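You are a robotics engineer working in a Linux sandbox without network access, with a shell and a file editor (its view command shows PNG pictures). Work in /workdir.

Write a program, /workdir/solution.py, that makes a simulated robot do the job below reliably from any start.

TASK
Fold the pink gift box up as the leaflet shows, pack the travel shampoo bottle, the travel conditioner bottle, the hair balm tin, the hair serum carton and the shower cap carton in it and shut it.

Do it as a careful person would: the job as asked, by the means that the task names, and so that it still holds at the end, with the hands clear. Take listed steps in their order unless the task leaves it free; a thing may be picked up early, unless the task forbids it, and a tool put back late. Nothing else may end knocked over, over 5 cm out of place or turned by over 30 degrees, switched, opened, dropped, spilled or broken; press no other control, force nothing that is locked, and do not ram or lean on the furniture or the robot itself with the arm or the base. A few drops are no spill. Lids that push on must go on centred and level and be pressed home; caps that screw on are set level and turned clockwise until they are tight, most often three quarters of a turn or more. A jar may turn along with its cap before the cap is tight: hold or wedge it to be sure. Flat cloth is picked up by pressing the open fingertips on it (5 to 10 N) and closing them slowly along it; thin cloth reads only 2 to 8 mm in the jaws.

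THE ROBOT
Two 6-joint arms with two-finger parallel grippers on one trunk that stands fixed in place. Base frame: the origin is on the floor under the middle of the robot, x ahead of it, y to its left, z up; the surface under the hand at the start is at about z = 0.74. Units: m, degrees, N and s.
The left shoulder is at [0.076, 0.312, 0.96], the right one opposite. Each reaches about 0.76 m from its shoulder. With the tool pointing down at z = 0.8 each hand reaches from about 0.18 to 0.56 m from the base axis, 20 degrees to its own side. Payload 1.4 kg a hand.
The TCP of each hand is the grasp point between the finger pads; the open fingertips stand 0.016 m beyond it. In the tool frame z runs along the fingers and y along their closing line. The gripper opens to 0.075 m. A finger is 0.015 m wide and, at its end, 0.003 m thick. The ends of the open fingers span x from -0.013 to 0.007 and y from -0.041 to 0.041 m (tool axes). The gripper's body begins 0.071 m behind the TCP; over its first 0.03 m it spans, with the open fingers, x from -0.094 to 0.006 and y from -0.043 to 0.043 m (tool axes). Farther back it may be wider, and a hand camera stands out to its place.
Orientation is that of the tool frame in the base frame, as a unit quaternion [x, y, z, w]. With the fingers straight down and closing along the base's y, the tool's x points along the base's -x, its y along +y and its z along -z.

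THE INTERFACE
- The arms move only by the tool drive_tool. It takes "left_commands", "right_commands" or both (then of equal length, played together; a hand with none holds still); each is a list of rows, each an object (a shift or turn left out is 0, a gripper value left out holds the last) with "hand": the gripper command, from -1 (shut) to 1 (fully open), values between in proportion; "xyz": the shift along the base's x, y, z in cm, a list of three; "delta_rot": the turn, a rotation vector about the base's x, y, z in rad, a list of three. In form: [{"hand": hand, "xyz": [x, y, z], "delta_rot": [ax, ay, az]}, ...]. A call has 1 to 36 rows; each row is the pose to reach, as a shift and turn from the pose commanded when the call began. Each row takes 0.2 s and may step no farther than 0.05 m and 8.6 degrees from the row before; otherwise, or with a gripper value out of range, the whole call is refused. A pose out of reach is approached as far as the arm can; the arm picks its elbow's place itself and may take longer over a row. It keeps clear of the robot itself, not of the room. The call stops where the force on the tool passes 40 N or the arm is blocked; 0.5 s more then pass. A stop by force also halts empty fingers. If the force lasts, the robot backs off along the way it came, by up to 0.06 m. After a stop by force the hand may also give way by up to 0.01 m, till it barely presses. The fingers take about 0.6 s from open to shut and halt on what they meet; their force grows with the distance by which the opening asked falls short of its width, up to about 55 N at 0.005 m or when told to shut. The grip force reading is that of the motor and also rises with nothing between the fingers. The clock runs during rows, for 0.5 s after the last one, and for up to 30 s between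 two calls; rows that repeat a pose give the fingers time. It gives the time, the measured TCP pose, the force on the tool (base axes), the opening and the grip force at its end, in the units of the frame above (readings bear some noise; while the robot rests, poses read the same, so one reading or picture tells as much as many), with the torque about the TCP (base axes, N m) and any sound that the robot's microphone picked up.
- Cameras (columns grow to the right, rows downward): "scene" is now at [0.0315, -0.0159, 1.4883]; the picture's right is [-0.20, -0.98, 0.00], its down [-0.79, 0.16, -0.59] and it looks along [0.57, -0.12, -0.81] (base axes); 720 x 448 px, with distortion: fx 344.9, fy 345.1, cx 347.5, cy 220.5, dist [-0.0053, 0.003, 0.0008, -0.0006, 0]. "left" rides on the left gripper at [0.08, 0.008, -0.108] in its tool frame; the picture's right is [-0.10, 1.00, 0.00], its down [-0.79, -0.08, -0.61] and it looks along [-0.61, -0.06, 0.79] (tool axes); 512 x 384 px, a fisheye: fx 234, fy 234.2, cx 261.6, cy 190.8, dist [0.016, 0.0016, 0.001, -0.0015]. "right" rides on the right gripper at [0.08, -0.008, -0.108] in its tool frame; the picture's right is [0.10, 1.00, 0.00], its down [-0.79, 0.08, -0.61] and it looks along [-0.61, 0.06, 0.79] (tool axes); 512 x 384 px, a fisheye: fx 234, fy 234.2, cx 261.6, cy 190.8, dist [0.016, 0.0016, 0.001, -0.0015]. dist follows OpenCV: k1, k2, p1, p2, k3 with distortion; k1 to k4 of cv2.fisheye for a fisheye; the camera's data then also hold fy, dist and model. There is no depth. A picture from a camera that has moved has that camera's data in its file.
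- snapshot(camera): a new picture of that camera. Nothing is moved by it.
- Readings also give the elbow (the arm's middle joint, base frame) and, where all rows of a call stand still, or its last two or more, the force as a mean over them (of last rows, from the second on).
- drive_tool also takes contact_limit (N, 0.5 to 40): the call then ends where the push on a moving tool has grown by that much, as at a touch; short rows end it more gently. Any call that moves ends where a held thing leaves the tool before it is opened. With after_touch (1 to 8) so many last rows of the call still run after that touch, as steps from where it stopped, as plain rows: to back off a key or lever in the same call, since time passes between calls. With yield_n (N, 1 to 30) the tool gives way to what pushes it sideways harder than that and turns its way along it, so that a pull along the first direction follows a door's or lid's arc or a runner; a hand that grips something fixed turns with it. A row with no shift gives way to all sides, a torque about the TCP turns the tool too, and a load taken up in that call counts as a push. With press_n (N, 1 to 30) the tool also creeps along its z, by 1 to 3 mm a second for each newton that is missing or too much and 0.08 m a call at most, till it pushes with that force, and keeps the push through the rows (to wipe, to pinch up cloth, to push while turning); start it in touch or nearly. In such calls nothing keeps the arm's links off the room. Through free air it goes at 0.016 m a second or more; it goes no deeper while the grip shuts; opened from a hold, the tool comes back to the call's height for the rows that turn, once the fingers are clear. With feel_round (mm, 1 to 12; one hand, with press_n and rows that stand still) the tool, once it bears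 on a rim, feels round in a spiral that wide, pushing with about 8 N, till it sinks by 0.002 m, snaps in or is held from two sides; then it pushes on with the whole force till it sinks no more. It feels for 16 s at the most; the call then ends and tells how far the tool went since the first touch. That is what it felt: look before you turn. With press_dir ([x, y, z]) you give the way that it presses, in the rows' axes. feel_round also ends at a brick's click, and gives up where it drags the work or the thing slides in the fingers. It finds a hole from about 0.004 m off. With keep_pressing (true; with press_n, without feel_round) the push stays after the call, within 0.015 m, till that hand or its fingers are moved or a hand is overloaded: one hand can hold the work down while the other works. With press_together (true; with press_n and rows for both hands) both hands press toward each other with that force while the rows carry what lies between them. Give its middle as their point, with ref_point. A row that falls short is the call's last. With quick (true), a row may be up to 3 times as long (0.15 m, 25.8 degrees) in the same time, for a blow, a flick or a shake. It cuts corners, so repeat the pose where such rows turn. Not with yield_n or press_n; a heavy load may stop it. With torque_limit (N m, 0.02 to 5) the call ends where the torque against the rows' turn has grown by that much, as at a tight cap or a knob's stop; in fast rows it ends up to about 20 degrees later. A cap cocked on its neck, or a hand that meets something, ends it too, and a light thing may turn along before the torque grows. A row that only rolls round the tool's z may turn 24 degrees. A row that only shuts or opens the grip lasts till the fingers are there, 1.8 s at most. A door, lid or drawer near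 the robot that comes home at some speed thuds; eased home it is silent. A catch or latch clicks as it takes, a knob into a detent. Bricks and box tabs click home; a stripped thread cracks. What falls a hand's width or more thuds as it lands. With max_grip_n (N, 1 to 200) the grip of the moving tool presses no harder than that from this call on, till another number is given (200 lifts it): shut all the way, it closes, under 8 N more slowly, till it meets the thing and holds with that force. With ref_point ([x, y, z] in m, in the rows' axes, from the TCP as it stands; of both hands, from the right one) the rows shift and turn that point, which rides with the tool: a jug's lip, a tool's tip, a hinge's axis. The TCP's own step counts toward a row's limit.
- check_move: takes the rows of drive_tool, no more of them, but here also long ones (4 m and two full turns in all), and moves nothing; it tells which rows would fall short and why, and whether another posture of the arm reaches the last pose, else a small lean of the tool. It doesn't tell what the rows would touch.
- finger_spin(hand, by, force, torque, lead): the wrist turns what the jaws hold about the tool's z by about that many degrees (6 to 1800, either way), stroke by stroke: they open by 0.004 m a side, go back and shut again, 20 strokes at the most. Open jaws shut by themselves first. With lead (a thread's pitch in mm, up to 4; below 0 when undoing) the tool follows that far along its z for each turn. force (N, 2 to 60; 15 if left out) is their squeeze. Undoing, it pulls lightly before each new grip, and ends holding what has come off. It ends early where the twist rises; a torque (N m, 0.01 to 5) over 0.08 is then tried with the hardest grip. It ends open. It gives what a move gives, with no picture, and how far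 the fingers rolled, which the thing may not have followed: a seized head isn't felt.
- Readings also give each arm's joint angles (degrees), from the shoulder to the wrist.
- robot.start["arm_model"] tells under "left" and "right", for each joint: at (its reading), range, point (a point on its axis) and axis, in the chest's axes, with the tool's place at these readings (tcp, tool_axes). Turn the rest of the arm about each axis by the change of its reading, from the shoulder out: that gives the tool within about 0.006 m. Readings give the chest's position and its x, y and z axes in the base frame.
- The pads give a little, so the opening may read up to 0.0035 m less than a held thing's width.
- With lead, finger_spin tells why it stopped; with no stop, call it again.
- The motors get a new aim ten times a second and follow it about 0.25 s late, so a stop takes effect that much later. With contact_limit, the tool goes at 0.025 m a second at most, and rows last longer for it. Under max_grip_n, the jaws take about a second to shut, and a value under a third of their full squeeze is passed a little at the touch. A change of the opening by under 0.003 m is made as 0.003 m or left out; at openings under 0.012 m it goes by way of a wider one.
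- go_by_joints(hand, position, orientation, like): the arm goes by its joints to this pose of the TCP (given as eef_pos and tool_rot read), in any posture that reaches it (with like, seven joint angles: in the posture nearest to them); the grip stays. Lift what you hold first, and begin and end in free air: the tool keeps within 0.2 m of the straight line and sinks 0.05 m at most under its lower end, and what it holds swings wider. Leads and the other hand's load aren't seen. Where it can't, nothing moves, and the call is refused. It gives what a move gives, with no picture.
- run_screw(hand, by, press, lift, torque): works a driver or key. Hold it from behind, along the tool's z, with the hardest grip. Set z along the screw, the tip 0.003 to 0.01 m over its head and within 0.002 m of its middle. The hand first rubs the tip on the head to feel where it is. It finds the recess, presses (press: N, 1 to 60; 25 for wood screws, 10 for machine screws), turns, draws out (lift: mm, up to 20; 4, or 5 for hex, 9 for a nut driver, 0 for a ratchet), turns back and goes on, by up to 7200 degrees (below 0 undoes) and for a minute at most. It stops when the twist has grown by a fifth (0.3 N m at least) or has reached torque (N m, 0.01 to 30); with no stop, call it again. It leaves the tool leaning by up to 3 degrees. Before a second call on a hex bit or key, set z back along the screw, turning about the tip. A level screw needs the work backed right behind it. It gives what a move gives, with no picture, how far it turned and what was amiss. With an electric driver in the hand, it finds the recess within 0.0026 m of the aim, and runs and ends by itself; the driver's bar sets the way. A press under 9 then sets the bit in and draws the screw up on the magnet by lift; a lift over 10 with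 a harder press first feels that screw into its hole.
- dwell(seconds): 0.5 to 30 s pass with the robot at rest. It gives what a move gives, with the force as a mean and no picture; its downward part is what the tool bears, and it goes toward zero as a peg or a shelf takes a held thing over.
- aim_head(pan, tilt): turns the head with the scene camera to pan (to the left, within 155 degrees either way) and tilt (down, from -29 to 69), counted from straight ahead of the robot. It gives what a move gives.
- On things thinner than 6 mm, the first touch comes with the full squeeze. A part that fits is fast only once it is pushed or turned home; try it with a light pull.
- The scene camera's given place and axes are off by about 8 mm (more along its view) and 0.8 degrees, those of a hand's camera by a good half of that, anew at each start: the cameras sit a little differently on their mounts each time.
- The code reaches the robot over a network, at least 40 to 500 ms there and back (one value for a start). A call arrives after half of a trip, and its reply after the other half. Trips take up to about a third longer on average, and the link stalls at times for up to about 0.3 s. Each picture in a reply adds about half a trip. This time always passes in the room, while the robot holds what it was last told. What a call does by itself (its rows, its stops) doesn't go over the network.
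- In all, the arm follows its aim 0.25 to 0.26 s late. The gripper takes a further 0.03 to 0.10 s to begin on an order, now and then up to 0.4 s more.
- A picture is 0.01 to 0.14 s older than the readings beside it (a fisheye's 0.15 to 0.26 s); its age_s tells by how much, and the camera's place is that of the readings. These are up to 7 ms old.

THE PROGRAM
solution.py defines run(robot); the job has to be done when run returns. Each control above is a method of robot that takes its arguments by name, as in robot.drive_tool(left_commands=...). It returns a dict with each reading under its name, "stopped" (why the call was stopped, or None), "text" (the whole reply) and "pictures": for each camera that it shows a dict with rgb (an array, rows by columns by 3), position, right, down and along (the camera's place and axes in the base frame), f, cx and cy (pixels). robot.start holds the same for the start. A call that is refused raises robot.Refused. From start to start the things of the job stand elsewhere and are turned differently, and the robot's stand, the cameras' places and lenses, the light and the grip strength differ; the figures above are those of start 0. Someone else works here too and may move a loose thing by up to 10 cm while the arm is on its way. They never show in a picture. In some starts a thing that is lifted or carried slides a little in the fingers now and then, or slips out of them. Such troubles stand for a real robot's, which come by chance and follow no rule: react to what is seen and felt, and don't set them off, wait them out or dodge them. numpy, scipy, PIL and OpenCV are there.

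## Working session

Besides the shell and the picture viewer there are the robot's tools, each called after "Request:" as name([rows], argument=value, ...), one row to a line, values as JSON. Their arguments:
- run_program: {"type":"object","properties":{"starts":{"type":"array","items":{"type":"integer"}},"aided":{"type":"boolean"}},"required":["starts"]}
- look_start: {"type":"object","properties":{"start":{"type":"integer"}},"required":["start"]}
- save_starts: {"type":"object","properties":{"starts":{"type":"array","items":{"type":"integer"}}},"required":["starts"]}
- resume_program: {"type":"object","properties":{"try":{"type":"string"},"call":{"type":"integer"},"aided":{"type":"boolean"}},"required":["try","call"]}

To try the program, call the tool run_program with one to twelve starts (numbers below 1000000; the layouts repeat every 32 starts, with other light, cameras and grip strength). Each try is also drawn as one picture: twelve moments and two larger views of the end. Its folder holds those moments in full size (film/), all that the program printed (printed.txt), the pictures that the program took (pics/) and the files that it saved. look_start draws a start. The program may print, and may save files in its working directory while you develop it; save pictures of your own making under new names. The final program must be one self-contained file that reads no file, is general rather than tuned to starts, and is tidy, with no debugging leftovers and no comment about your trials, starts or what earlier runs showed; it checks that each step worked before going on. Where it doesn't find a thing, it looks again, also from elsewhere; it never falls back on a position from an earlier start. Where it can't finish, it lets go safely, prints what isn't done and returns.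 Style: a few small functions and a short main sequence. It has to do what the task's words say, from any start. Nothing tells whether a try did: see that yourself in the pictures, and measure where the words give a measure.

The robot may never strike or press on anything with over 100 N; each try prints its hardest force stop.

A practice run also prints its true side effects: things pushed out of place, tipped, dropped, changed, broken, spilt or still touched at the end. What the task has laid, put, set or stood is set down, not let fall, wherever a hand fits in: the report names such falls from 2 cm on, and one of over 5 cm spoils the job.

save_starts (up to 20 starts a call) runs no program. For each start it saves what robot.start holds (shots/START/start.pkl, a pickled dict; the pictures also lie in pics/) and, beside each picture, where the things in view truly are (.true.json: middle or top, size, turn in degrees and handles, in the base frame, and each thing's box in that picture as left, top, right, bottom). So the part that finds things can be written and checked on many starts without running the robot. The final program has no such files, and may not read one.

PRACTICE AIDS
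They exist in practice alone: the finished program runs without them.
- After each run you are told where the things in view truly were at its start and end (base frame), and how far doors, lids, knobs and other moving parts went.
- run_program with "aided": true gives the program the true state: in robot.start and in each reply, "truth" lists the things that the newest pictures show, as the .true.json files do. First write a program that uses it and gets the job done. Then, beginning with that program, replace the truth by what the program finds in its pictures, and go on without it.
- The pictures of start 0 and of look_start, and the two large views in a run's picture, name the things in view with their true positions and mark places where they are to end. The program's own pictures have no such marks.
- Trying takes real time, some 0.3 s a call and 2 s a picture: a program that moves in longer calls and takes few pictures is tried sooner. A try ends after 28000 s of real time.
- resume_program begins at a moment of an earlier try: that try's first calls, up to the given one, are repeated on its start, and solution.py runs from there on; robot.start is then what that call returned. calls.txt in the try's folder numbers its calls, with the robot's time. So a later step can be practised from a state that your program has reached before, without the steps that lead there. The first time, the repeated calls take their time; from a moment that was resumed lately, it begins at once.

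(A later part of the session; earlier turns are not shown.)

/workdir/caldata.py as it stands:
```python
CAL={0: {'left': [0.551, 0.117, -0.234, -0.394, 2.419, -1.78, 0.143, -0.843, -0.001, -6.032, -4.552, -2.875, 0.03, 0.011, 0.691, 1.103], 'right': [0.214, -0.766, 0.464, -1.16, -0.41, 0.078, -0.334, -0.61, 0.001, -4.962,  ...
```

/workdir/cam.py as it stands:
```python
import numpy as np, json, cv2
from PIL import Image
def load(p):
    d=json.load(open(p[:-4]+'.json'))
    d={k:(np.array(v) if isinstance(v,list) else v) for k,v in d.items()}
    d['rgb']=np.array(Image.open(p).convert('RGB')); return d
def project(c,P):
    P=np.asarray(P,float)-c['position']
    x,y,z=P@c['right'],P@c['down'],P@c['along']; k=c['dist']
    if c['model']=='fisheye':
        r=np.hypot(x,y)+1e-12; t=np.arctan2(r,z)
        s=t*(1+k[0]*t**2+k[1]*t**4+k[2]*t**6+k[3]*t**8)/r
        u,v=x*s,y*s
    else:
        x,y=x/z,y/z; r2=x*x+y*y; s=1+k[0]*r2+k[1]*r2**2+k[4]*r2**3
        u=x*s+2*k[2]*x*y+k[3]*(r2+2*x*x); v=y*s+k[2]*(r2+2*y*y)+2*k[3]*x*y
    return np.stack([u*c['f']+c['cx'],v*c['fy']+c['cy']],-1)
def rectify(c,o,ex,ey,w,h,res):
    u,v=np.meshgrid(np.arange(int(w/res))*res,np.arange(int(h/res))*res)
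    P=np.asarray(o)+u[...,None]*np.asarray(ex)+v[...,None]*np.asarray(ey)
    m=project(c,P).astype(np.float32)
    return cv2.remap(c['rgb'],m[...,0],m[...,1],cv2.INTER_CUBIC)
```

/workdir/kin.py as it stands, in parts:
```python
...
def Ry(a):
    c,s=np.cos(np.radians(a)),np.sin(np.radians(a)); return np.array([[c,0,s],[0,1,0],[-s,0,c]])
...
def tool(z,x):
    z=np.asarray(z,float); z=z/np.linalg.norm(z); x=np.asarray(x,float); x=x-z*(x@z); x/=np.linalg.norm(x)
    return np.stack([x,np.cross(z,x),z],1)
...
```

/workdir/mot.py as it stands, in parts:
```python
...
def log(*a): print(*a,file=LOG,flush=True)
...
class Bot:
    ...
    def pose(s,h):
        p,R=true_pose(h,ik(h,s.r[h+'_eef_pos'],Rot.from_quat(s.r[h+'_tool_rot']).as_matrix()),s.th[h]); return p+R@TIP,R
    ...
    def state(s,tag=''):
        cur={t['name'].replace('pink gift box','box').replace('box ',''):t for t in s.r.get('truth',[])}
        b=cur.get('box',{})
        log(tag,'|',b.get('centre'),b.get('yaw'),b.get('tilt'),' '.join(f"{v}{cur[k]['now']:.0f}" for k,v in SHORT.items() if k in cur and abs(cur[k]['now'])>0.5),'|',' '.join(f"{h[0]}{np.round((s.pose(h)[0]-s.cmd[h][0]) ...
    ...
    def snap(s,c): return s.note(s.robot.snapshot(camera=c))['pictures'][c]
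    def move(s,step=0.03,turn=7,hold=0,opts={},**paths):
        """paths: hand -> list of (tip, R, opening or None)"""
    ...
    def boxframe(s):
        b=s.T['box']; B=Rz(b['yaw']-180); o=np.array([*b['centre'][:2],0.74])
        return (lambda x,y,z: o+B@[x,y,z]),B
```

Request:
run_program(starts=[0], aided=true)

```text
start 0: the program ran to its end; ended at 26 s after 22 calls; force stops 0; side effects: care box is still touched; picture: runs/013_start0/film.png
truly, at the start (base frame, m): pink gift box middle [0.461, -0.174, 0.741], turned 164.0 degrees; travel shampoo bottle middle [0.52, 0.21, 0.75], turned -56.0 degrees; pink gift box inside top [0.461, -0.176, 0.743], turned 164.0 degrees; travel conditioner bottle middle [0.324, 0.156, 0.75], turned 165.0 degrees; hair balm tin middle [0.475, 0.343, 0.75], turned 72.0 degrees; hair serum carton middle [0.641, 0.108, 0.75], turned 29.0 degrees; shower cap carton middle [0.51, 0.11, 0.749], turned -103.0 degrees; pink gift box right side middle [0.35, -0.141, 0.741], turned to 0.0 degrees (shut 90.0, open 0.0); pink gift box right front ear middle [0.381, -0.034, 0.741], turned to -0.0 degrees (shut 90.0, open 0.0); pink gift box right back ear middle [0.319, -0.248, 0.741], turned to 0.0 degrees (shut 90.0, open 0.0); pink gift box front wall middle [0.492, -0.067, 0.741], turned to -0.0 degrees (shut 90.0, open 0.0); pink gift box wall top middle [0.5, -0.04, 0.741], turned to -0.0 degrees (shut 90.0, open 0.0); pink gift box inner wall middle [0.508, -0.014, 0.741], turned to 0.0 degrees (shut 90.0, open 0.0); pink gift box back wall middle [0.43, -0.281, 0.741], turned to -0.0 degrees (shut 90.0, open 0.0); pink gift box right lid wing middle [0.298, -0.356, 0.741], turned to 0.0 degrees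 (shut 90.0, open 0.0); pink gift box left side middle [0.573, -0.207, 0.741], turned to 0.0 degrees (shut 90.0, open 0.0)
truly, at the end (base frame, m): pink gift box middle [0.47, -0.183, 0.741], turned 164.0 degrees; pink gift box inside top [0.47, -0.185, 0.743], turned 164.0 degrees; travel conditioner bottle middle [0.324, 0.156, 0.75], turned 165.0 degrees; hair balm tin middle [0.475, 0.343, 0.75], turned 72.0 degrees; hair serum carton middle [0.641, 0.108, 0.75], turned 29.0 degrees; shower cap carton middle [0.51, 0.11, 0.749], turned -103.0 degrees; pink gift box front wall middle [0.502, -0.077, 0.742], turned to 0.0 degrees (shut 90.0, open 0.0); pink gift box right side middle [0.359, -0.15, 0.742], turned to 0.0 degrees (shut 90.0, open 0.0); pink gift box wall top middle [0.51, -0.05, 0.742], turned to -0.0 degrees (shut 90.0, open 0.0); pink gift box right back ear middle [0.328, -0.256, 0.742], turned to 0.0 degrees (shut 90.0, open 0.0); pink gift box inner wall middle [0.518, -0.023, 0.742], turned to -0.0 degrees (shut 90.0, open 0.0); pink gift box right front ear middle [0.391, -0.042, 0.742], turned to 0.0 degrees (shut 90.0, open 0.0); pink gift box left front ear middle [0.613, -0.108, 0.742], turned to 0.0 degrees (shut 90.0, open 0.0); pink gift box left side middle [0.582, -0.216, 0.742], turned to 0.0 degrees (shut 90.0, open 0.0); pink gift box back wall middle [0.439, -0.29, 0.741], turned to 0.0 degrees (shut 90.0, open 0.0); pink gift box right lid wing middle [0.306, -0.365, 0.742], turned to 0.0 degrees (shut 90.0, open 0.0)
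truly, parts that move: pink gift box right side turns from 90 (shut) to 0 (open) degrees: 0 at the start, 0 to 0 on the way, 0 at the end; pink gift box right front ear turns from 90 (shut) to 0 (open) degrees: -0 at the start, -0 to -0 on the way, 0 at the end; pink gift box right back ear turns from 90 (shut) to 0 (open) degrees: 0 at the start, 0 to 0 on the way, 0 at the end; pink gift box front wall turns from 90 (shut) to 0 (open) degrees: -0 at the start, -0 to -0 on the way, 0 at the end; pink gift box wall top turns from 90 (shut) to 0 (open) degrees: -0 at the start, -0 to -0 on the way, -0 at the end; pink gift box inner wall turns from 90 (shut) to 0 (open) degrees: 0 at the start, 0 to 0 on the way, -0 at the end; pink gift box back wall turns from 90 (shut) to 0 (open) degrees: -0 at the start, -0 to -0 on the way, 0 at the end; pink gift box right lid wing turns from 90 (shut) to 0 (open) degrees: 0 at the start, 0 to 0 on the way, 0 at the end
```

```bash
cd /workdir; ./show -x l -c 150,130,350,280 -n 5 -w 360
```

```text
hold | [0.467, -0.182, 0.741] 162.0 0 | r[-0.3 0.1 -0.5] F[0.1, 0.3, 0.9] o75.0 
down | [0.467, -0.182, 0.741] 162.0 0 | r[0.3 0.9 1.4] F[-0.4, 0.7, 1.4] o39.9 
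push | [0.47, -0.183, 0.742] 164.0 0 | r[-5.4 -0.1 0.3] F[-1.4, 0.0, 0.3] o39.9 
arc 3 | [0.47, -0.183, 0.742] 164.0 0 | r[-5.1 -0. -1.7] F[-0.8, 0.0, 0.4] o39.9 
arc 6 | [0.47, -0.183, 0.742] 164.0 0 | r[-5.2 0.2 -3.2] F[-1.2, 0.2, -0.9] o39.9 
arc 9 | [0.47, -0.183, 0.741] 164.0 0 | r[-5.4 0.3 -3.5] F[0.0, -0.1, -0.5] o39.9 
arc 12 | [0.47, -0.183, 0.741] 164.0 0 | r[-3.5 1.7 -3. ] F[-0.6, -0.1, -0.6] o39.9 
arc 16 | [0.47, -0.183, 0.741] 164.0 0 | r[-2.9 2.1 -3.4] F[1.0, -0.4, -0.5] o39.9 
arc 20 | [0.47, -0.183, 0.741] 164.0 0 | r[-2.8 1.5 -3.6] F[0.1, -0.3, -0.9] o39.9 
arc 25 | [0.47, -0.183, 0.741] 164.0 0 | r[-2.2 1.4 -2. ] F[-0.4, -0.8, -0.9] o39.9 
arc 30 | [0.47, -0.183, 0.741] 164.0 0 | r[-1.8 0.6 -2. ] F[-0.6, 0.3, 0.5] o39.9 
free | [0.47, -0.183, 0.741] 164.0 0 | r[ 1.1 0. -0.8] F[0.0, -0.3, -1.0] o39.9 
free | [0.47, -0.183, 0.741] 164.0 0 | r[ 1. -0.1 -0.8] F[1.3, -0.2, -0.1] o39.9 

5 pics
```

View /workdir/tmp/a.png

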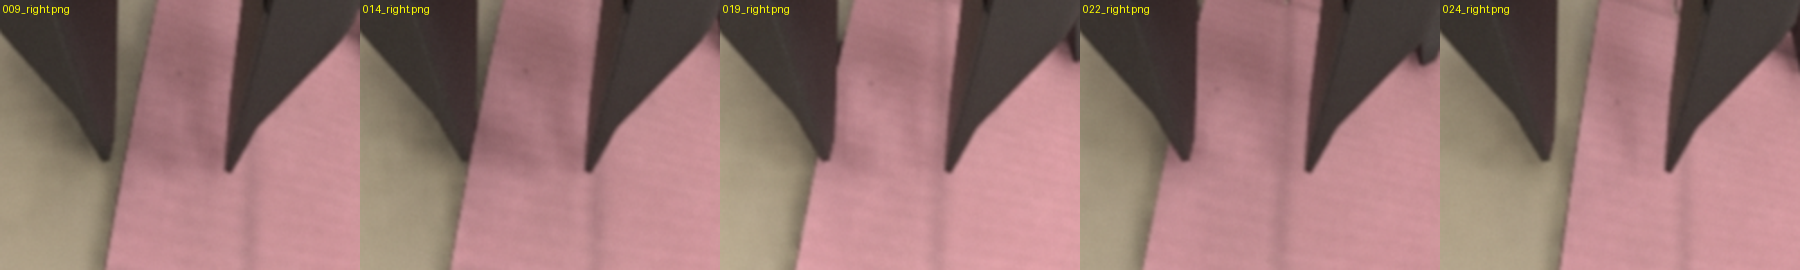

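```bash
cd /workdir; cat > body.py <<'E'
def run(robot):
    b=Bot(robot,CAL[0]); P,B=b.boxframe()
    robot.aim_head(pan=-10,tilt=55)
    R0=B@tool([0,0,-1],[0,-1,0])
    def at(x,z,tilt,op,y=0):
        R=B@Ry(tilt)@B.T@R0; return (P(x,y,z)-(B@Ry(tilt))[:,0]*op/2,R)
    X=-0.071
    b.move(right=[(*at(X,0.05,-2,0.075),0.075)])
    b.snap('right')
    b.move(right=[at(X,0.006,-2.2,0.075)],step=0.01); b.state('above')
    b.move(right=[at(X,-0.022,-2.2,0.075)],step=0.005,hold=1); b.state('press')
    b.move(right=[(*at(X,-0.022,-2.2,0.070),0.0)],hold=2,opts=dict(max_grip_n=6)); b.state('squeeze')
    for t in [5,12,20,28,35]:
        op=b.r['right_opening']
        b.move(right=[at(X,-0.022,t,op)],turn=4); b.state(f'tilt {t}')
        if t in(12,35): b.snap('right')
    b.move(right=[(*at(X,-0.022,t,0.075),0.075)],hold=2); b.state('open')
    b.snap('right')
    b.move(right=[(None,None)],hold=10); b.state('free')
    b.move(right=[at(X,0.1,t,0.075)]); b.state('up')
    b.snap('right')
E
./mk
```

```text
(no output)
```

Request:
run_program(starts=[0], aided=true)

```text
start 0: the program crashed; ended at 19 s after 16 calls; force stops 0; side effects: care box is still touched; picture: runs/014_start0/film.png
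truly, at the start (base frame, m): pink gift box middle [0.461, -0.174, 0.741], turned 164.0 degrees; travel shampoo bottle middle [0.52, 0.21, 0.75], turned -56.0 degrees; pink gift box inside top [0.461, -0.176, 0.743], turned 164.0 degrees; travel conditioner bottle middle [0.324, 0.156, 0.75], turned 165.0 degrees; hair balm tin middle [0.475, 0.343, 0.75], turned 72.0 degrees; hair serum carton middle [0.641, 0.108, 0.75], turned 29.0 degrees; shower cap carton middle [0.51, 0.11, 0.749], turned -103.0 degrees; pink gift box right side middle [0.35, -0.141, 0.741], turned to 0.0 degrees (shut 90.0, open 0.0); pink gift box right front ear middle [0.381, -0.034, 0.741], turned to -0.0 degrees (shut 90.0, open 0.0); pink gift box right back ear middle [0.319, -0.248, 0.741], turned to 0.0 degrees (shut 90.0, open 0.0); pink gift box front wall middle [0.492, -0.067, 0.741], turned to -0.0 degrees (shut 90.0, open 0.0); pink gift box wall top middle [0.5, -0.04, 0.741], turned to -0.0 degrees (shut 90.0, open 0.0); pink gift box inner wall middle [0.508, -0.014, 0.741], turned to 0.0 degrees (shut 90.0, open 0.0); pink gift box back wall middle [0.43, -0.281, 0.741], turned to -0.0 degrees (shut 90.0, open 0.0); pink gift box right lid wing middle [0.298, -0.356, 0.741], turned to 0.0 degrees (shut 90.0, open 0.0); pink gift box left side middle [0.573, -0.207, 0.741], turned to 0.0 degrees (shut 90.0, open 0.0)
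truly, at the end (base frame, m): pink gift box middle [0.454, -0.171, 0.741], turned 164.0 degrees; travel shampoo bottle middle [0.52, 0.21, 0.75], turned -56.0 degrees; pink gift box inside top [0.454, -0.173, 0.743], turned 164.0 degrees; travel conditioner bottle middle [0.324, 0.156, 0.75], turned 165.0 degrees; hair balm tin middle [0.475, 0.343, 0.75], turned 72.0 degrees; hair serum carton middle [0.641, 0.108, 0.75], turned 29.0 degrees; shower cap carton middle [0.51, 0.11, 0.749], turned -103.0 degrees; pink gift box right side middle [0.343, -0.14, 0.742], turned to 0.0 degrees (shut 90.0, open 0.0); pink gift box right front ear middle [0.373, -0.032, 0.742], turned to 0.0 degrees (shut 90.0, open 0.0); pink gift box right back ear middle [0.313, -0.247, 0.742], turned to 0.0 degrees (shut 90.0, open 0.0); pink gift box front wall middle [0.484, -0.064, 0.742], turned to 0.0 degrees (shut 90.0, open 0.0); pink gift box back wall middle [0.425, -0.278, 0.741], turned to 0.0 degrees (shut 90.0, open 0.0); pink gift box wall top middle [0.492, -0.037, 0.742], turned to -0.0 degrees (shut 90.0, open 0.0); pink gift box inner wall middle [0.499, -0.01, 0.742], turned to -0.0 degrees (shut 90.0, open 0.0); pink gift box left side middle [0.566, -0.202, 0.742], turned to 0.0 degrees (shut 90.0, open 0.0); pink gift box right lid wing middle [0.293, -0.355, 0.742], turned to 0.0 degrees (shut 90.0, open 0.0)
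truly, parts that move: pink gift box right side turns from 90 (shut) to 0 (open) degrees: 0 at the start, 0 to 9 on the way, 0 at the end; pink gift box right front ear turns from 90 (shut) to 0 (open) degrees: -0 at the start, -0 to -0 on the way, 0 at the end; pink gift box right back ear turns from 90 (shut) to 0 (open) degrees: 0 at the start, 0 to 0 on the way, 0 at the end; pink gift box front wall turns from 90 (shut) to 0 (open) degrees: -0 at the start, -0 to -0 on the way, 0 at the end; pink gift box wall top turns from 90 (shut) to 0 (open) degrees: -0 at the start, -0 to -0 on the way, -0 at the end; pink gift box inner wall turns from 90 (shut) to 0 (open) degrees: 0 at the start, 0 to 0 on the way, -0 at the end; pink gift box back wall turns from 90 (shut) to 0 (open) degrees: -0 at the start, -0 to -0 on the way, 0 at the end; pink gift box right lid wing turns from 90 (shut) to 0 (open) degrees: 0 at the start, 0 to 0 on the way, 0 at the end
Traceback (most recent call last):
  File "solution.py", line 122, in run
    b.move(right=[at(X,0.1,t,0.075)]); b.state('up')
    ~~~~~~^^^^^^^^^^^^^^^^^^^^^^^^^^^
  File "solution.py", line 91, in move
    n=s.nom(h,p,R); row={'xyz':list(100*(n[0]-p0)),'delta_rot':list(Rot.from_matrix(n[1]@R0.T).as_rotvec())}
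  File "solution.py", line 65, in nom
    if q is None or np.any(q<LIM[:,0]) or np.any(q>LIM[:,1]): raise ValueError(f'out of reach {h} {p} {q}')
                                                              ^^^^^^^^^^^^^^^^^^^^^^^^^^^^^^^^^^^^^^^^^^^^^
ValueError: out of reach right [ 0.3632 -0.146   0.8127] [ 21.6191  59.4097  59.8931  91.6732  69.0639 -57.8946]
```

```bash
cd /workdir; ./show -x l -c 110,100,390,310 -n 5 -w 360
```

```text
above | [0.461, -0.174, 0.741] 164.0 0 | r[0.4 1.1 1.8] F[0.5, 1.3, -0.3] o75.0 
press | [0.461, -0.174, 0.741] 164.0 0 | r[ 0.6 1.8 23.7] F[-2.7, 0.2, 14.0] o75.0 
squeeze | [0.46, -0.173, 0.741] 164.0 0 | r[-0.8 2.1 23.6] F[-3.3, 0.2, 14.7] o68.3 
tilt 5 | [0.46, -0.173, 0.741] 164.0 0 RS9 | r[-1.4 2.6 23.2] F[-3.3, 2.0, 12.7] o68.0 
tilt 12 | [0.458, -0.172, 0.741] 164.0 0 | r[ 5.8 1.5 21.4] F[-0.9, 0.3, 10.6] o47.4 
tilt 20 | [0.456, -0.172, 0.741] 164.0 0 | r[ 1.6 2.3 21.4] F[-1.9, 0.5, 9.1] o31.3 
tilt 28 | [0.455, -0.171, 0.741] 164.0 0 | r[-1.1 3.7 20.6] F[1.7, 1.9, 5.6] o11.7 
tilt 35 | [0.455, -0.171, 0.741] 164.0 0 | r[-7.5 5.2 21. ] F[-2.7, 0.0, 5.8] o0.0 
open | [0.454, -0.171, 0.741] 164.0 0 | r[-10.2 6.6 26.3] F[1.1, 1.7, 8.0] o74.0 
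free | [0.454, -0.171, 0.741] 164.0 0 | r[-10.3 6.6 26.3] F[1.0, 1.1, 7.8] o74.1 

4 pics
```

View /workdir/tmp/a.png

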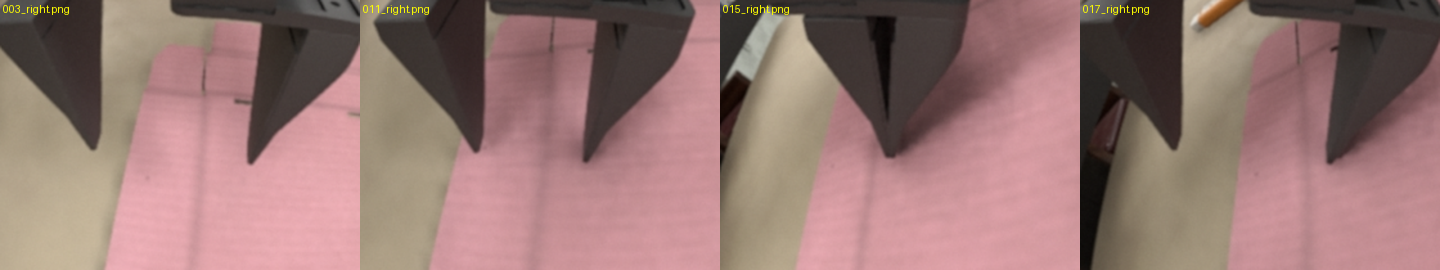

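```bash
cd /workdir; cat > body.py <<'E'
def run(robot):
    b=Bot(robot,CAL[0]); P,B=b.boxframe()
    robot.aim_head(pan=-10,tilt=55)
    R0=B@tool([0,0,-1],[0,-1,0])
    def at(x,z,tilt,op,y=0):
        R=B@Ry(tilt)@B.T@R0; return (P(x,y,z)-(B@Ry(tilt))[:,0]*op/2,R)
    X=-0.071; t0=-3.5
    b.move(right=[(*at(X,0.05,t0,0.075),0.075)])
    b.snap('right')
    b.move(right=[at(X,0.006,t0,0.075)],step=0.01); b.state('above')
    b.move(right=[at(X,-0.022,t0,0.075)],step=0.005,hold=1); b.state('press'); log(Rot.from_matrix(B.T@b.pose('right')[1]@R0.T@B).as_rotvec(degrees=True))
    b.move(right=[(*at(X,-0.022,t0,0.070),0.0)],hold=2,opts=dict(max_grip_n=6)); b.state('squeeze'); log(Rot.from_matrix(B.T@b.pose('right')[1]@R0.T@B).as_rotvec(degrees=True))
    b.snap('right')
    t=28
    b.move(right=[at(X,-0.022,t,0.068) for t in (2,9,16,22,28)],turn=8); b.state(f'tilt {t}')
    b.snap('right')
    b.move(right=[(*at(X,-0.022,t,0.075),0.075)],hold=2); b.state('open')
    b.snap('right')
    b.move(right=[(None,None)],hold=10); b.state('free')
E
./mk
```

```text
(no output)
```

Request:
run_program(starts=[0], aided=true)

```text
start 0: the program ran to its end; ended at 15 s after 12 calls; force stops 0; side effects: care box is still touched; picture: runs/015_start0/film.png
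truly, at the start (base frame, m): pink gift box middle [0.461, -0.174, 0.741], turned 164.0 degrees; travel shampoo bottle middle [0.52, 0.21, 0.75], turned -56.0 degrees; pink gift box inside top [0.461, -0.176, 0.743], turned 164.0 degrees; travel conditioner bottle middle [0.324, 0.156, 0.75], turned 165.0 degrees; hair balm tin middle [0.475, 0.343, 0.75], turned 72.0 degrees; hair serum carton middle [0.641, 0.108, 0.75], turned 29.0 degrees; shower cap carton middle [0.51, 0.11, 0.749], turned -103.0 degrees; pink gift box right side middle [0.35, -0.141, 0.741], turned to 0.0 degrees (shut 90.0, open 0.0); pink gift box right front ear middle [0.381, -0.034, 0.741], turned to -0.0 degrees (shut 90.0, open 0.0); pink gift box right back ear middle [0.319, -0.248, 0.741], turned to 0.0 degrees (shut 90.0, open 0.0); pink gift box front wall middle [0.492, -0.067, 0.741], turned to -0.0 degrees (shut 90.0, open 0.0); pink gift box wall top middle [0.5, -0.04, 0.741], turned to -0.0 degrees (shut 90.0, open 0.0); pink gift box inner wall middle [0.508, -0.014, 0.741], turned to 0.0 degrees (shut 90.0, open 0.0); pink gift box back wall middle [0.43, -0.281, 0.741], turned to -0.0 degrees (shut 90.0, open 0.0); pink gift box right lid wing middle [0.298, -0.356, 0.741], turned to 0.0 degrees (shut 90.0, open 0.0); pink gift box left side middle [0.573, -0.207, 0.741], turned to 0.0 degrees (shut 90.0, open 0.0)
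truly, at the end (base frame, m): pink gift box middle [0.459, -0.173, 0.741], turned 164.0 degrees; travel shampoo bottle middle [0.52, 0.21, 0.75], turned -56.0 degrees; pink gift box inside top [0.458, -0.174, 0.743], turned 164.0 degrees; travel conditioner bottle middle [0.324, 0.156, 0.75], turned 165.0 degrees; hair balm tin middle [0.475, 0.343, 0.75], turned 72.0 degrees; hair serum carton middle [0.641, 0.108, 0.75], turned 29.0 degrees; shower cap carton middle [0.51, 0.11, 0.749], turned -103.0 degrees; pink gift box right side middle [0.347, -0.141, 0.742], turned to 0.1 degrees (shut 90.0, open 0.0); pink gift box right front ear middle [0.378, -0.033, 0.742], turned to 0.0 degrees (shut 90.0, open 0.0); pink gift box right back ear middle [0.317, -0.247, 0.742], turned to 0.0 degrees (shut 90.0, open 0.0); pink gift box front wall middle [0.489, -0.066, 0.742], turned to 0.0 degrees (shut 90.0, open 0.0); pink gift box back wall middle [0.428, -0.28, 0.741], turned to 0.0 degrees (shut 90.0, open 0.0); pink gift box wall top middle [0.497, -0.039, 0.742], turned to -0.0 degrees (shut 90.0, open 0.0); pink gift box inner wall middle [0.504, -0.012, 0.742], turned to -0.0 degrees (shut 90.0, open 0.0); pink gift box left side middle [0.57, -0.204, 0.742], turned to 0.0 degrees (shut 90.0, open 0.0); pink gift box right lid wing middle [0.296, -0.356, 0.742], turned to 0.1 degrees (shut 90.0, open 0.0)
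truly, parts that move: pink gift box right side turns from 90 (shut) to 0 (open) degrees: 0 at the start, 0 to 0.1 on the way, 0.1 at the end; pink gift box right front ear turns from 90 (shut) to 0 (open) degrees: -0 at the start, -0 to -0 on the way, 0 at the end; pink gift box right back ear turns from 90 (shut) to 0 (open) degrees: 0 at the start, 0 to 0 on the way, 0 at the end; pink gift box front wall turns from 90 (shut) to 0 (open) degrees: -0 at the start, -0 to -0 on the way, 0 at the end; pink gift box wall top turns from 90 (shut) to 0 (open) degrees: -0 at the start, -0 to -0 on the way, -0 at the end; pink gift box inner wall turns from 90 (shut) to 0 (open) degrees: 0 at the start, 0 to 0 on the way, -0 at the end; pink gift box back wall turns from 90 (shut) to 0 (open) degrees: -0 at the start, -0 to -0 on the way, 0 at the end; pink gift box right lid wing turns from 90 (shut) to 0 (open) degrees: 0 at the start, 0 to 0.1 on the way, 0.1 at the end
```

```bash
cd /workdir; ./show -x l -c 110,100,390,310 -n 5 -w 360
```

```text
above | [0.461, -0.174, 0.741] 164.0 0 | r[0.1 0.8 2.2] F[-0.7, 0.1, 0.5] o75.0 
press | [0.461, -0.174, 0.741] 164.0 0 | r[-0.1 1.4 25.3] F[-1.7, -1.4, 15.5] o75.0 
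[-0.0714 -3.5545 0.1825]
squeeze | [0.459, -0.173, 0.741] 164.0 0 | r[-4.3 2.3 24.4] F[-5.1, 0.4, 14.2] o62.6 
[-0.7518 -2.7593 0.2664]
tilt 28 | [0.459, -0.173, 0.741] 164.0 0 | r[-2.4 2. 20.1] F[-0.8, -0.5, 6.2] o46.6 
open | [0.459, -0.173, 0.741] 164.0 0 | r[-9.7 4.9 25.5] F[1.1, 1.8, 9.2] o74.5 
free | [0.459, -0.173, 0.741] 164.0 0 | r[-9.7 4.9 25.5] F[-0.1, 1.2, 8.6] o74.5 

4 pics
```

```bash
cd /workdir; cat > body.py <<'E'
def run(robot):
    b=Bot(robot,CAL[0]); P,B=b.boxframe()
    robot.aim_head(pan=-10,tilt=55)
    R0=B@tool([0,0,-1],[0,-1,0])
    def at(x,z,tilt,op,y=0):
        R=B@Ry(tilt)@B.T@R0; return (P(x,y,z)-(B@Ry(tilt))[:,0]*op/2,R)
    X=-0.071; t0=-2.2; Z=-0.036
    b.move(right=[(*at(X,0.05,t0,0.075),0.075)])
    b.snap('right')
    b.move(right=[at(X,0.006,t0,0.075)],step=0.01); b.state('above')
    b.move(right=[at(X,Z,t0,0.075)],step=0.008,hold=1); b.state('press'); log(Rot.from_matrix(B.T@b.pose('right')[1]@R0.T@B).as_rotvec(degrees=True))
    b.snap('right')
    b.move(right=[(*at(X,Z,t0,0.070),0.0)],hold=1,opts=dict(max_grip_n=11)); b.state('squeeze'); log(Rot.from_matrix(B.T@b.pose('right')[1]@R0.T@B).as_rotvec(degrees=True))
    for t in [2,5,8,11,14,18,22,26,30]:
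        b.move(right=[at(X,Z,t,b.r['right_opening'])],turn=8); b.state(f"tilt {t} {b.r['right_grasp_force']} {b.r['time']}")
        if t in(5,11,30): b.snap('right')
        if b.r['right_opening']<0.05: break
    b.move(right=[(*at(X,Z,t,0.075),0.075)],hold=2); b.state('open')
    b.snap('right')
    b.move(right=[(None,None)],hold=10); b.state('free')
E
./mk
```

```text
(no output)
```

Request:
run_program(starts=[0], aided=true)

```text
start 0: the program ran to its end; ended at 20 s after 19 calls; force stops 0; side effects: care box is still touched; picture: runs/016_start0/film.png
truly, at the start (base frame, m): pink gift box middle [0.461, -0.174, 0.741], turned 164.0 degrees; travel shampoo bottle middle [0.52, 0.21, 0.75], turned -56.0 degrees; pink gift box inside top [0.461, -0.176, 0.743], turned 164.0 degrees; travel conditioner bottle middle [0.324, 0.156, 0.75], turned 165.0 degrees; hair balm tin middle [0.475, 0.343, 0.75], turned 72.0 degrees; hair serum carton middle [0.641, 0.108, 0.75], turned 29.0 degrees; shower cap carton middle [0.51, 0.11, 0.749], turned -103.0 degrees; pink gift box right side middle [0.35, -0.141, 0.741], turned to 0.0 degrees (shut 90.0, open 0.0); pink gift box right front ear middle [0.381, -0.034, 0.741], turned to -0.0 degrees (shut 90.0, open 0.0); pink gift box right back ear middle [0.319, -0.248, 0.741], turned to 0.0 degrees (shut 90.0, open 0.0); pink gift box front wall middle [0.492, -0.067, 0.741], turned to -0.0 degrees (shut 90.0, open 0.0); pink gift box wall top middle [0.5, -0.04, 0.741], turned to -0.0 degrees (shut 90.0, open 0.0); pink gift box inner wall middle [0.508, -0.014, 0.741], turned to 0.0 degrees (shut 90.0, open 0.0); pink gift box back wall middle [0.43, -0.281, 0.741], turned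 to -0.0 degrees (shut 90.0, open 0.0); pink gift box right lid wing middle [0.298, -0.356, 0.741], turned to 0.0 degrees (shut 90.0, open 0.0); pink gift box left side middle [0.573, -0.207, 0.741], turned to 0.0 degrees (shut 90.0, open 0.0)
truly, at the end (base frame, m): pink gift box middle [0.457, -0.171, 0.741], turned 164.0 degrees; travel shampoo bottle middle [0.52, 0.21, 0.75], turned -56.0 degrees; pink gift box inside top [0.457, -0.173, 0.743], turned 164.0 degrees; travel conditioner bottle middle [0.324, 0.156, 0.75], turned 165.0 degrees; hair balm tin middle [0.475, 0.343, 0.75], turned 72.0 degrees; hair serum carton middle [0.641, 0.108, 0.75], turned 29.0 degrees; shower cap carton middle [0.51, 0.11, 0.749], turned -103.0 degrees; pink gift box right side middle [0.345, -0.14, 0.743], turned to 4.5 degrees (shut 90.0, open 0.0); pink gift box right front ear middle [0.376, -0.032, 0.743], turned to 0.0 degrees (shut 90.0, open 0.0); pink gift box right back ear middle [0.315, -0.246, 0.743], turned to 0.0 degrees (shut 90.0, open 0.0); pink gift box front wall middle [0.487, -0.064, 0.742], turned to 0.0 degrees (shut 90.0, open 0.0); pink gift box back wall middle [0.426, -0.278, 0.741], turned to 0.1 degrees (shut 90.0, open 0.0); pink gift box wall top middle [0.495, -0.038, 0.742], turned to -0.0 degrees (shut 90.0, open 0.0); pink gift box inner wall middle [0.503, -0.011, 0.742], turned to -0.0 degrees (shut 90.0, open 0.0); pink gift box left side middle [0.569, -0.203, 0.742], turned to 0.0 degrees (shut 90.0, open 0.0); pink gift box right lid wing middle [0.295, -0.354, 0.742], turned to 0.0 degrees (shut 90.0, open 0.0)
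truly, parts that move: pink gift box right side turns from 90 (shut) to 0 (open) degrees: 0 at the start, 0 to 22.2 on the way, 4.5 at the end; pink gift box right front ear turns from 90 (shut) to 0 (open) degrees: -0 at the start, -0 to -0 on the way, 0 at the end; pink gift box right back ear turns from 90 (shut) to 0 (open) degrees: 0 at the start, 0 to 0 on the way, 0 at the end; pink gift box front wall turns from 90 (shut) to 0 (open) degrees: -0 at the start, -0 to 0.1 on the way, 0 at the end; pink gift box wall top turns from 90 (shut) to 0 (open) degrees: -0 at the start, -0 to -0 on the way, -0 at the end; pink gift box inner wall turns from 90 (shut) to 0 (open) degrees: 0 at the start, 0 to 0 on the way, -0 at the end; pink gift box back wall turns from 90 (shut) to 0 (open) degrees: -0 at the start, -0 to 0.1 on the way, 0.1 at the end; pink gift box right lid wing turns from 90 (shut) to 0 (open) degrees: 0 at the start, 0 to 0 on the way, 0 at the end
```

```bash
cd /workdir; ./show -x l -c 160,150,260,250 -n 5 -w 360 -s 1:
```

```text
above | [0.461, -0.174, 0.741] 164.0 0 | r[0.5 0.7 2.3] F[-0.2, 0.4, 0.3] o75.0 
press | [0.461, -0.174, 0.741] 164.0 0 | r[ 0.6 0.9 37.1] F[-3.6, -0.8, 22.9] o75.0 
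[-0.6923 -2.1112 0.1098]
squeeze | [0.46, -0.173, 0.741] 164.0 0 | r[-1. 1.4 37.2] F[-3.0, 0.5, 22.9] o69.4 
[-1.0791 -2.2444 0.1721]
tilt 2 14.2 10.1 | [0.46, -0.173, 0.741] 164.0 0 RS4 | r[-1.4 1.5 36.2] F[-4.4, 1.8, 20.7] o67.7 
tilt 5 13.6 10.8 | [0.46, -0.173, 0.741] 164.0 0 RS9 | r[-2.2 1.9 36.5] F[-5.1, 2.0, 18.5] o67.7 
tilt 8 11.2 11.8 | [0.46, -0.173, 0.741] 164.0 0 RS14 | r[-1.8 1.8 36.8] F[-4.5, 1.8, 18.2] o67.2 
tilt 11 9.4 12.5 | [0.46, -0.173, 0.741] 164.0 0 RS18 | r[-1.9 1.9 37. ] F[-2.2, 1.5, 17.3] o67.0 
tilt 14 7.0 13.5 | [0.46, -0.173, 0.741] 164.0 0 RS22 | r[-1.4 1.8 37. ] F[-3.7, 1.3, 17.0] o66.5 
tilt 18 0.0 14.8 | [0.459, -0.172, 0.741] 164.0 0 RS4 | r[ 3.7 1.1 35. ] F[0.7, 0.4, 14.6] o51.0 
tilt 22 0.0 15.6 | [0.457, -0.172, 0.741] 164.0 0 RS4 | r[ 1.5 2.2 34.9] F[-1.3, -0.5, 15.3] o37.2 
open | [0.457, -0.171, 0.741] 164.0 0 RS4 | r[-3.6 4. 38.2] F[0.1, 0.6, 15.5] o74.5 
free | [0.457, -0.171, 0.741] 164.0 0 RS4 | r[-3.6 4. 38.2] F[1.4, 0.6, 16.6] o74.5 

4 pics
```

View /workdir/tmp/a.png

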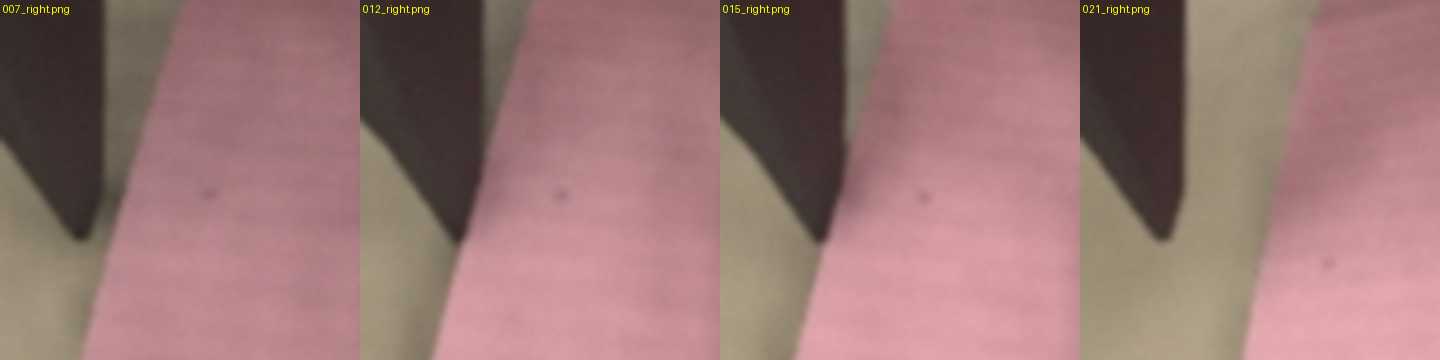

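```bash
cd /workdir
python3 -c "
from cam import *
import pickle
T=[]
for s in range(32):
    c=pickle.load(open(f'shots/{s}/start.pkl','rb'))['pictures']['scene']
    im=rectify(c,[0.85,0.6,0.74],[0,-1,0],[-1,0,0],1.4,0.8,0.0045).copy()
    px=lambda x,y:(int((0.6-y)/.0045),int((0.85-x)/.0045))
    cv2.rectangle(im,px(0.52,0.14),px(0.24,-0.39),(255,0,0),1); cv2.line(im,px(.2,.3),px(.7,.3),(0,0,255),1)
    cv2.putText(im,str(s),(3,12),0,.4,(255,255,0)); T.append(im)
T+=[T[0]*0]*4
Image.fromarray(np.vstack([np.hstack(T[i*6:i*6+6]) for i in range(6)])).save('tmp/a.png')"
```

```text
(no output)
```

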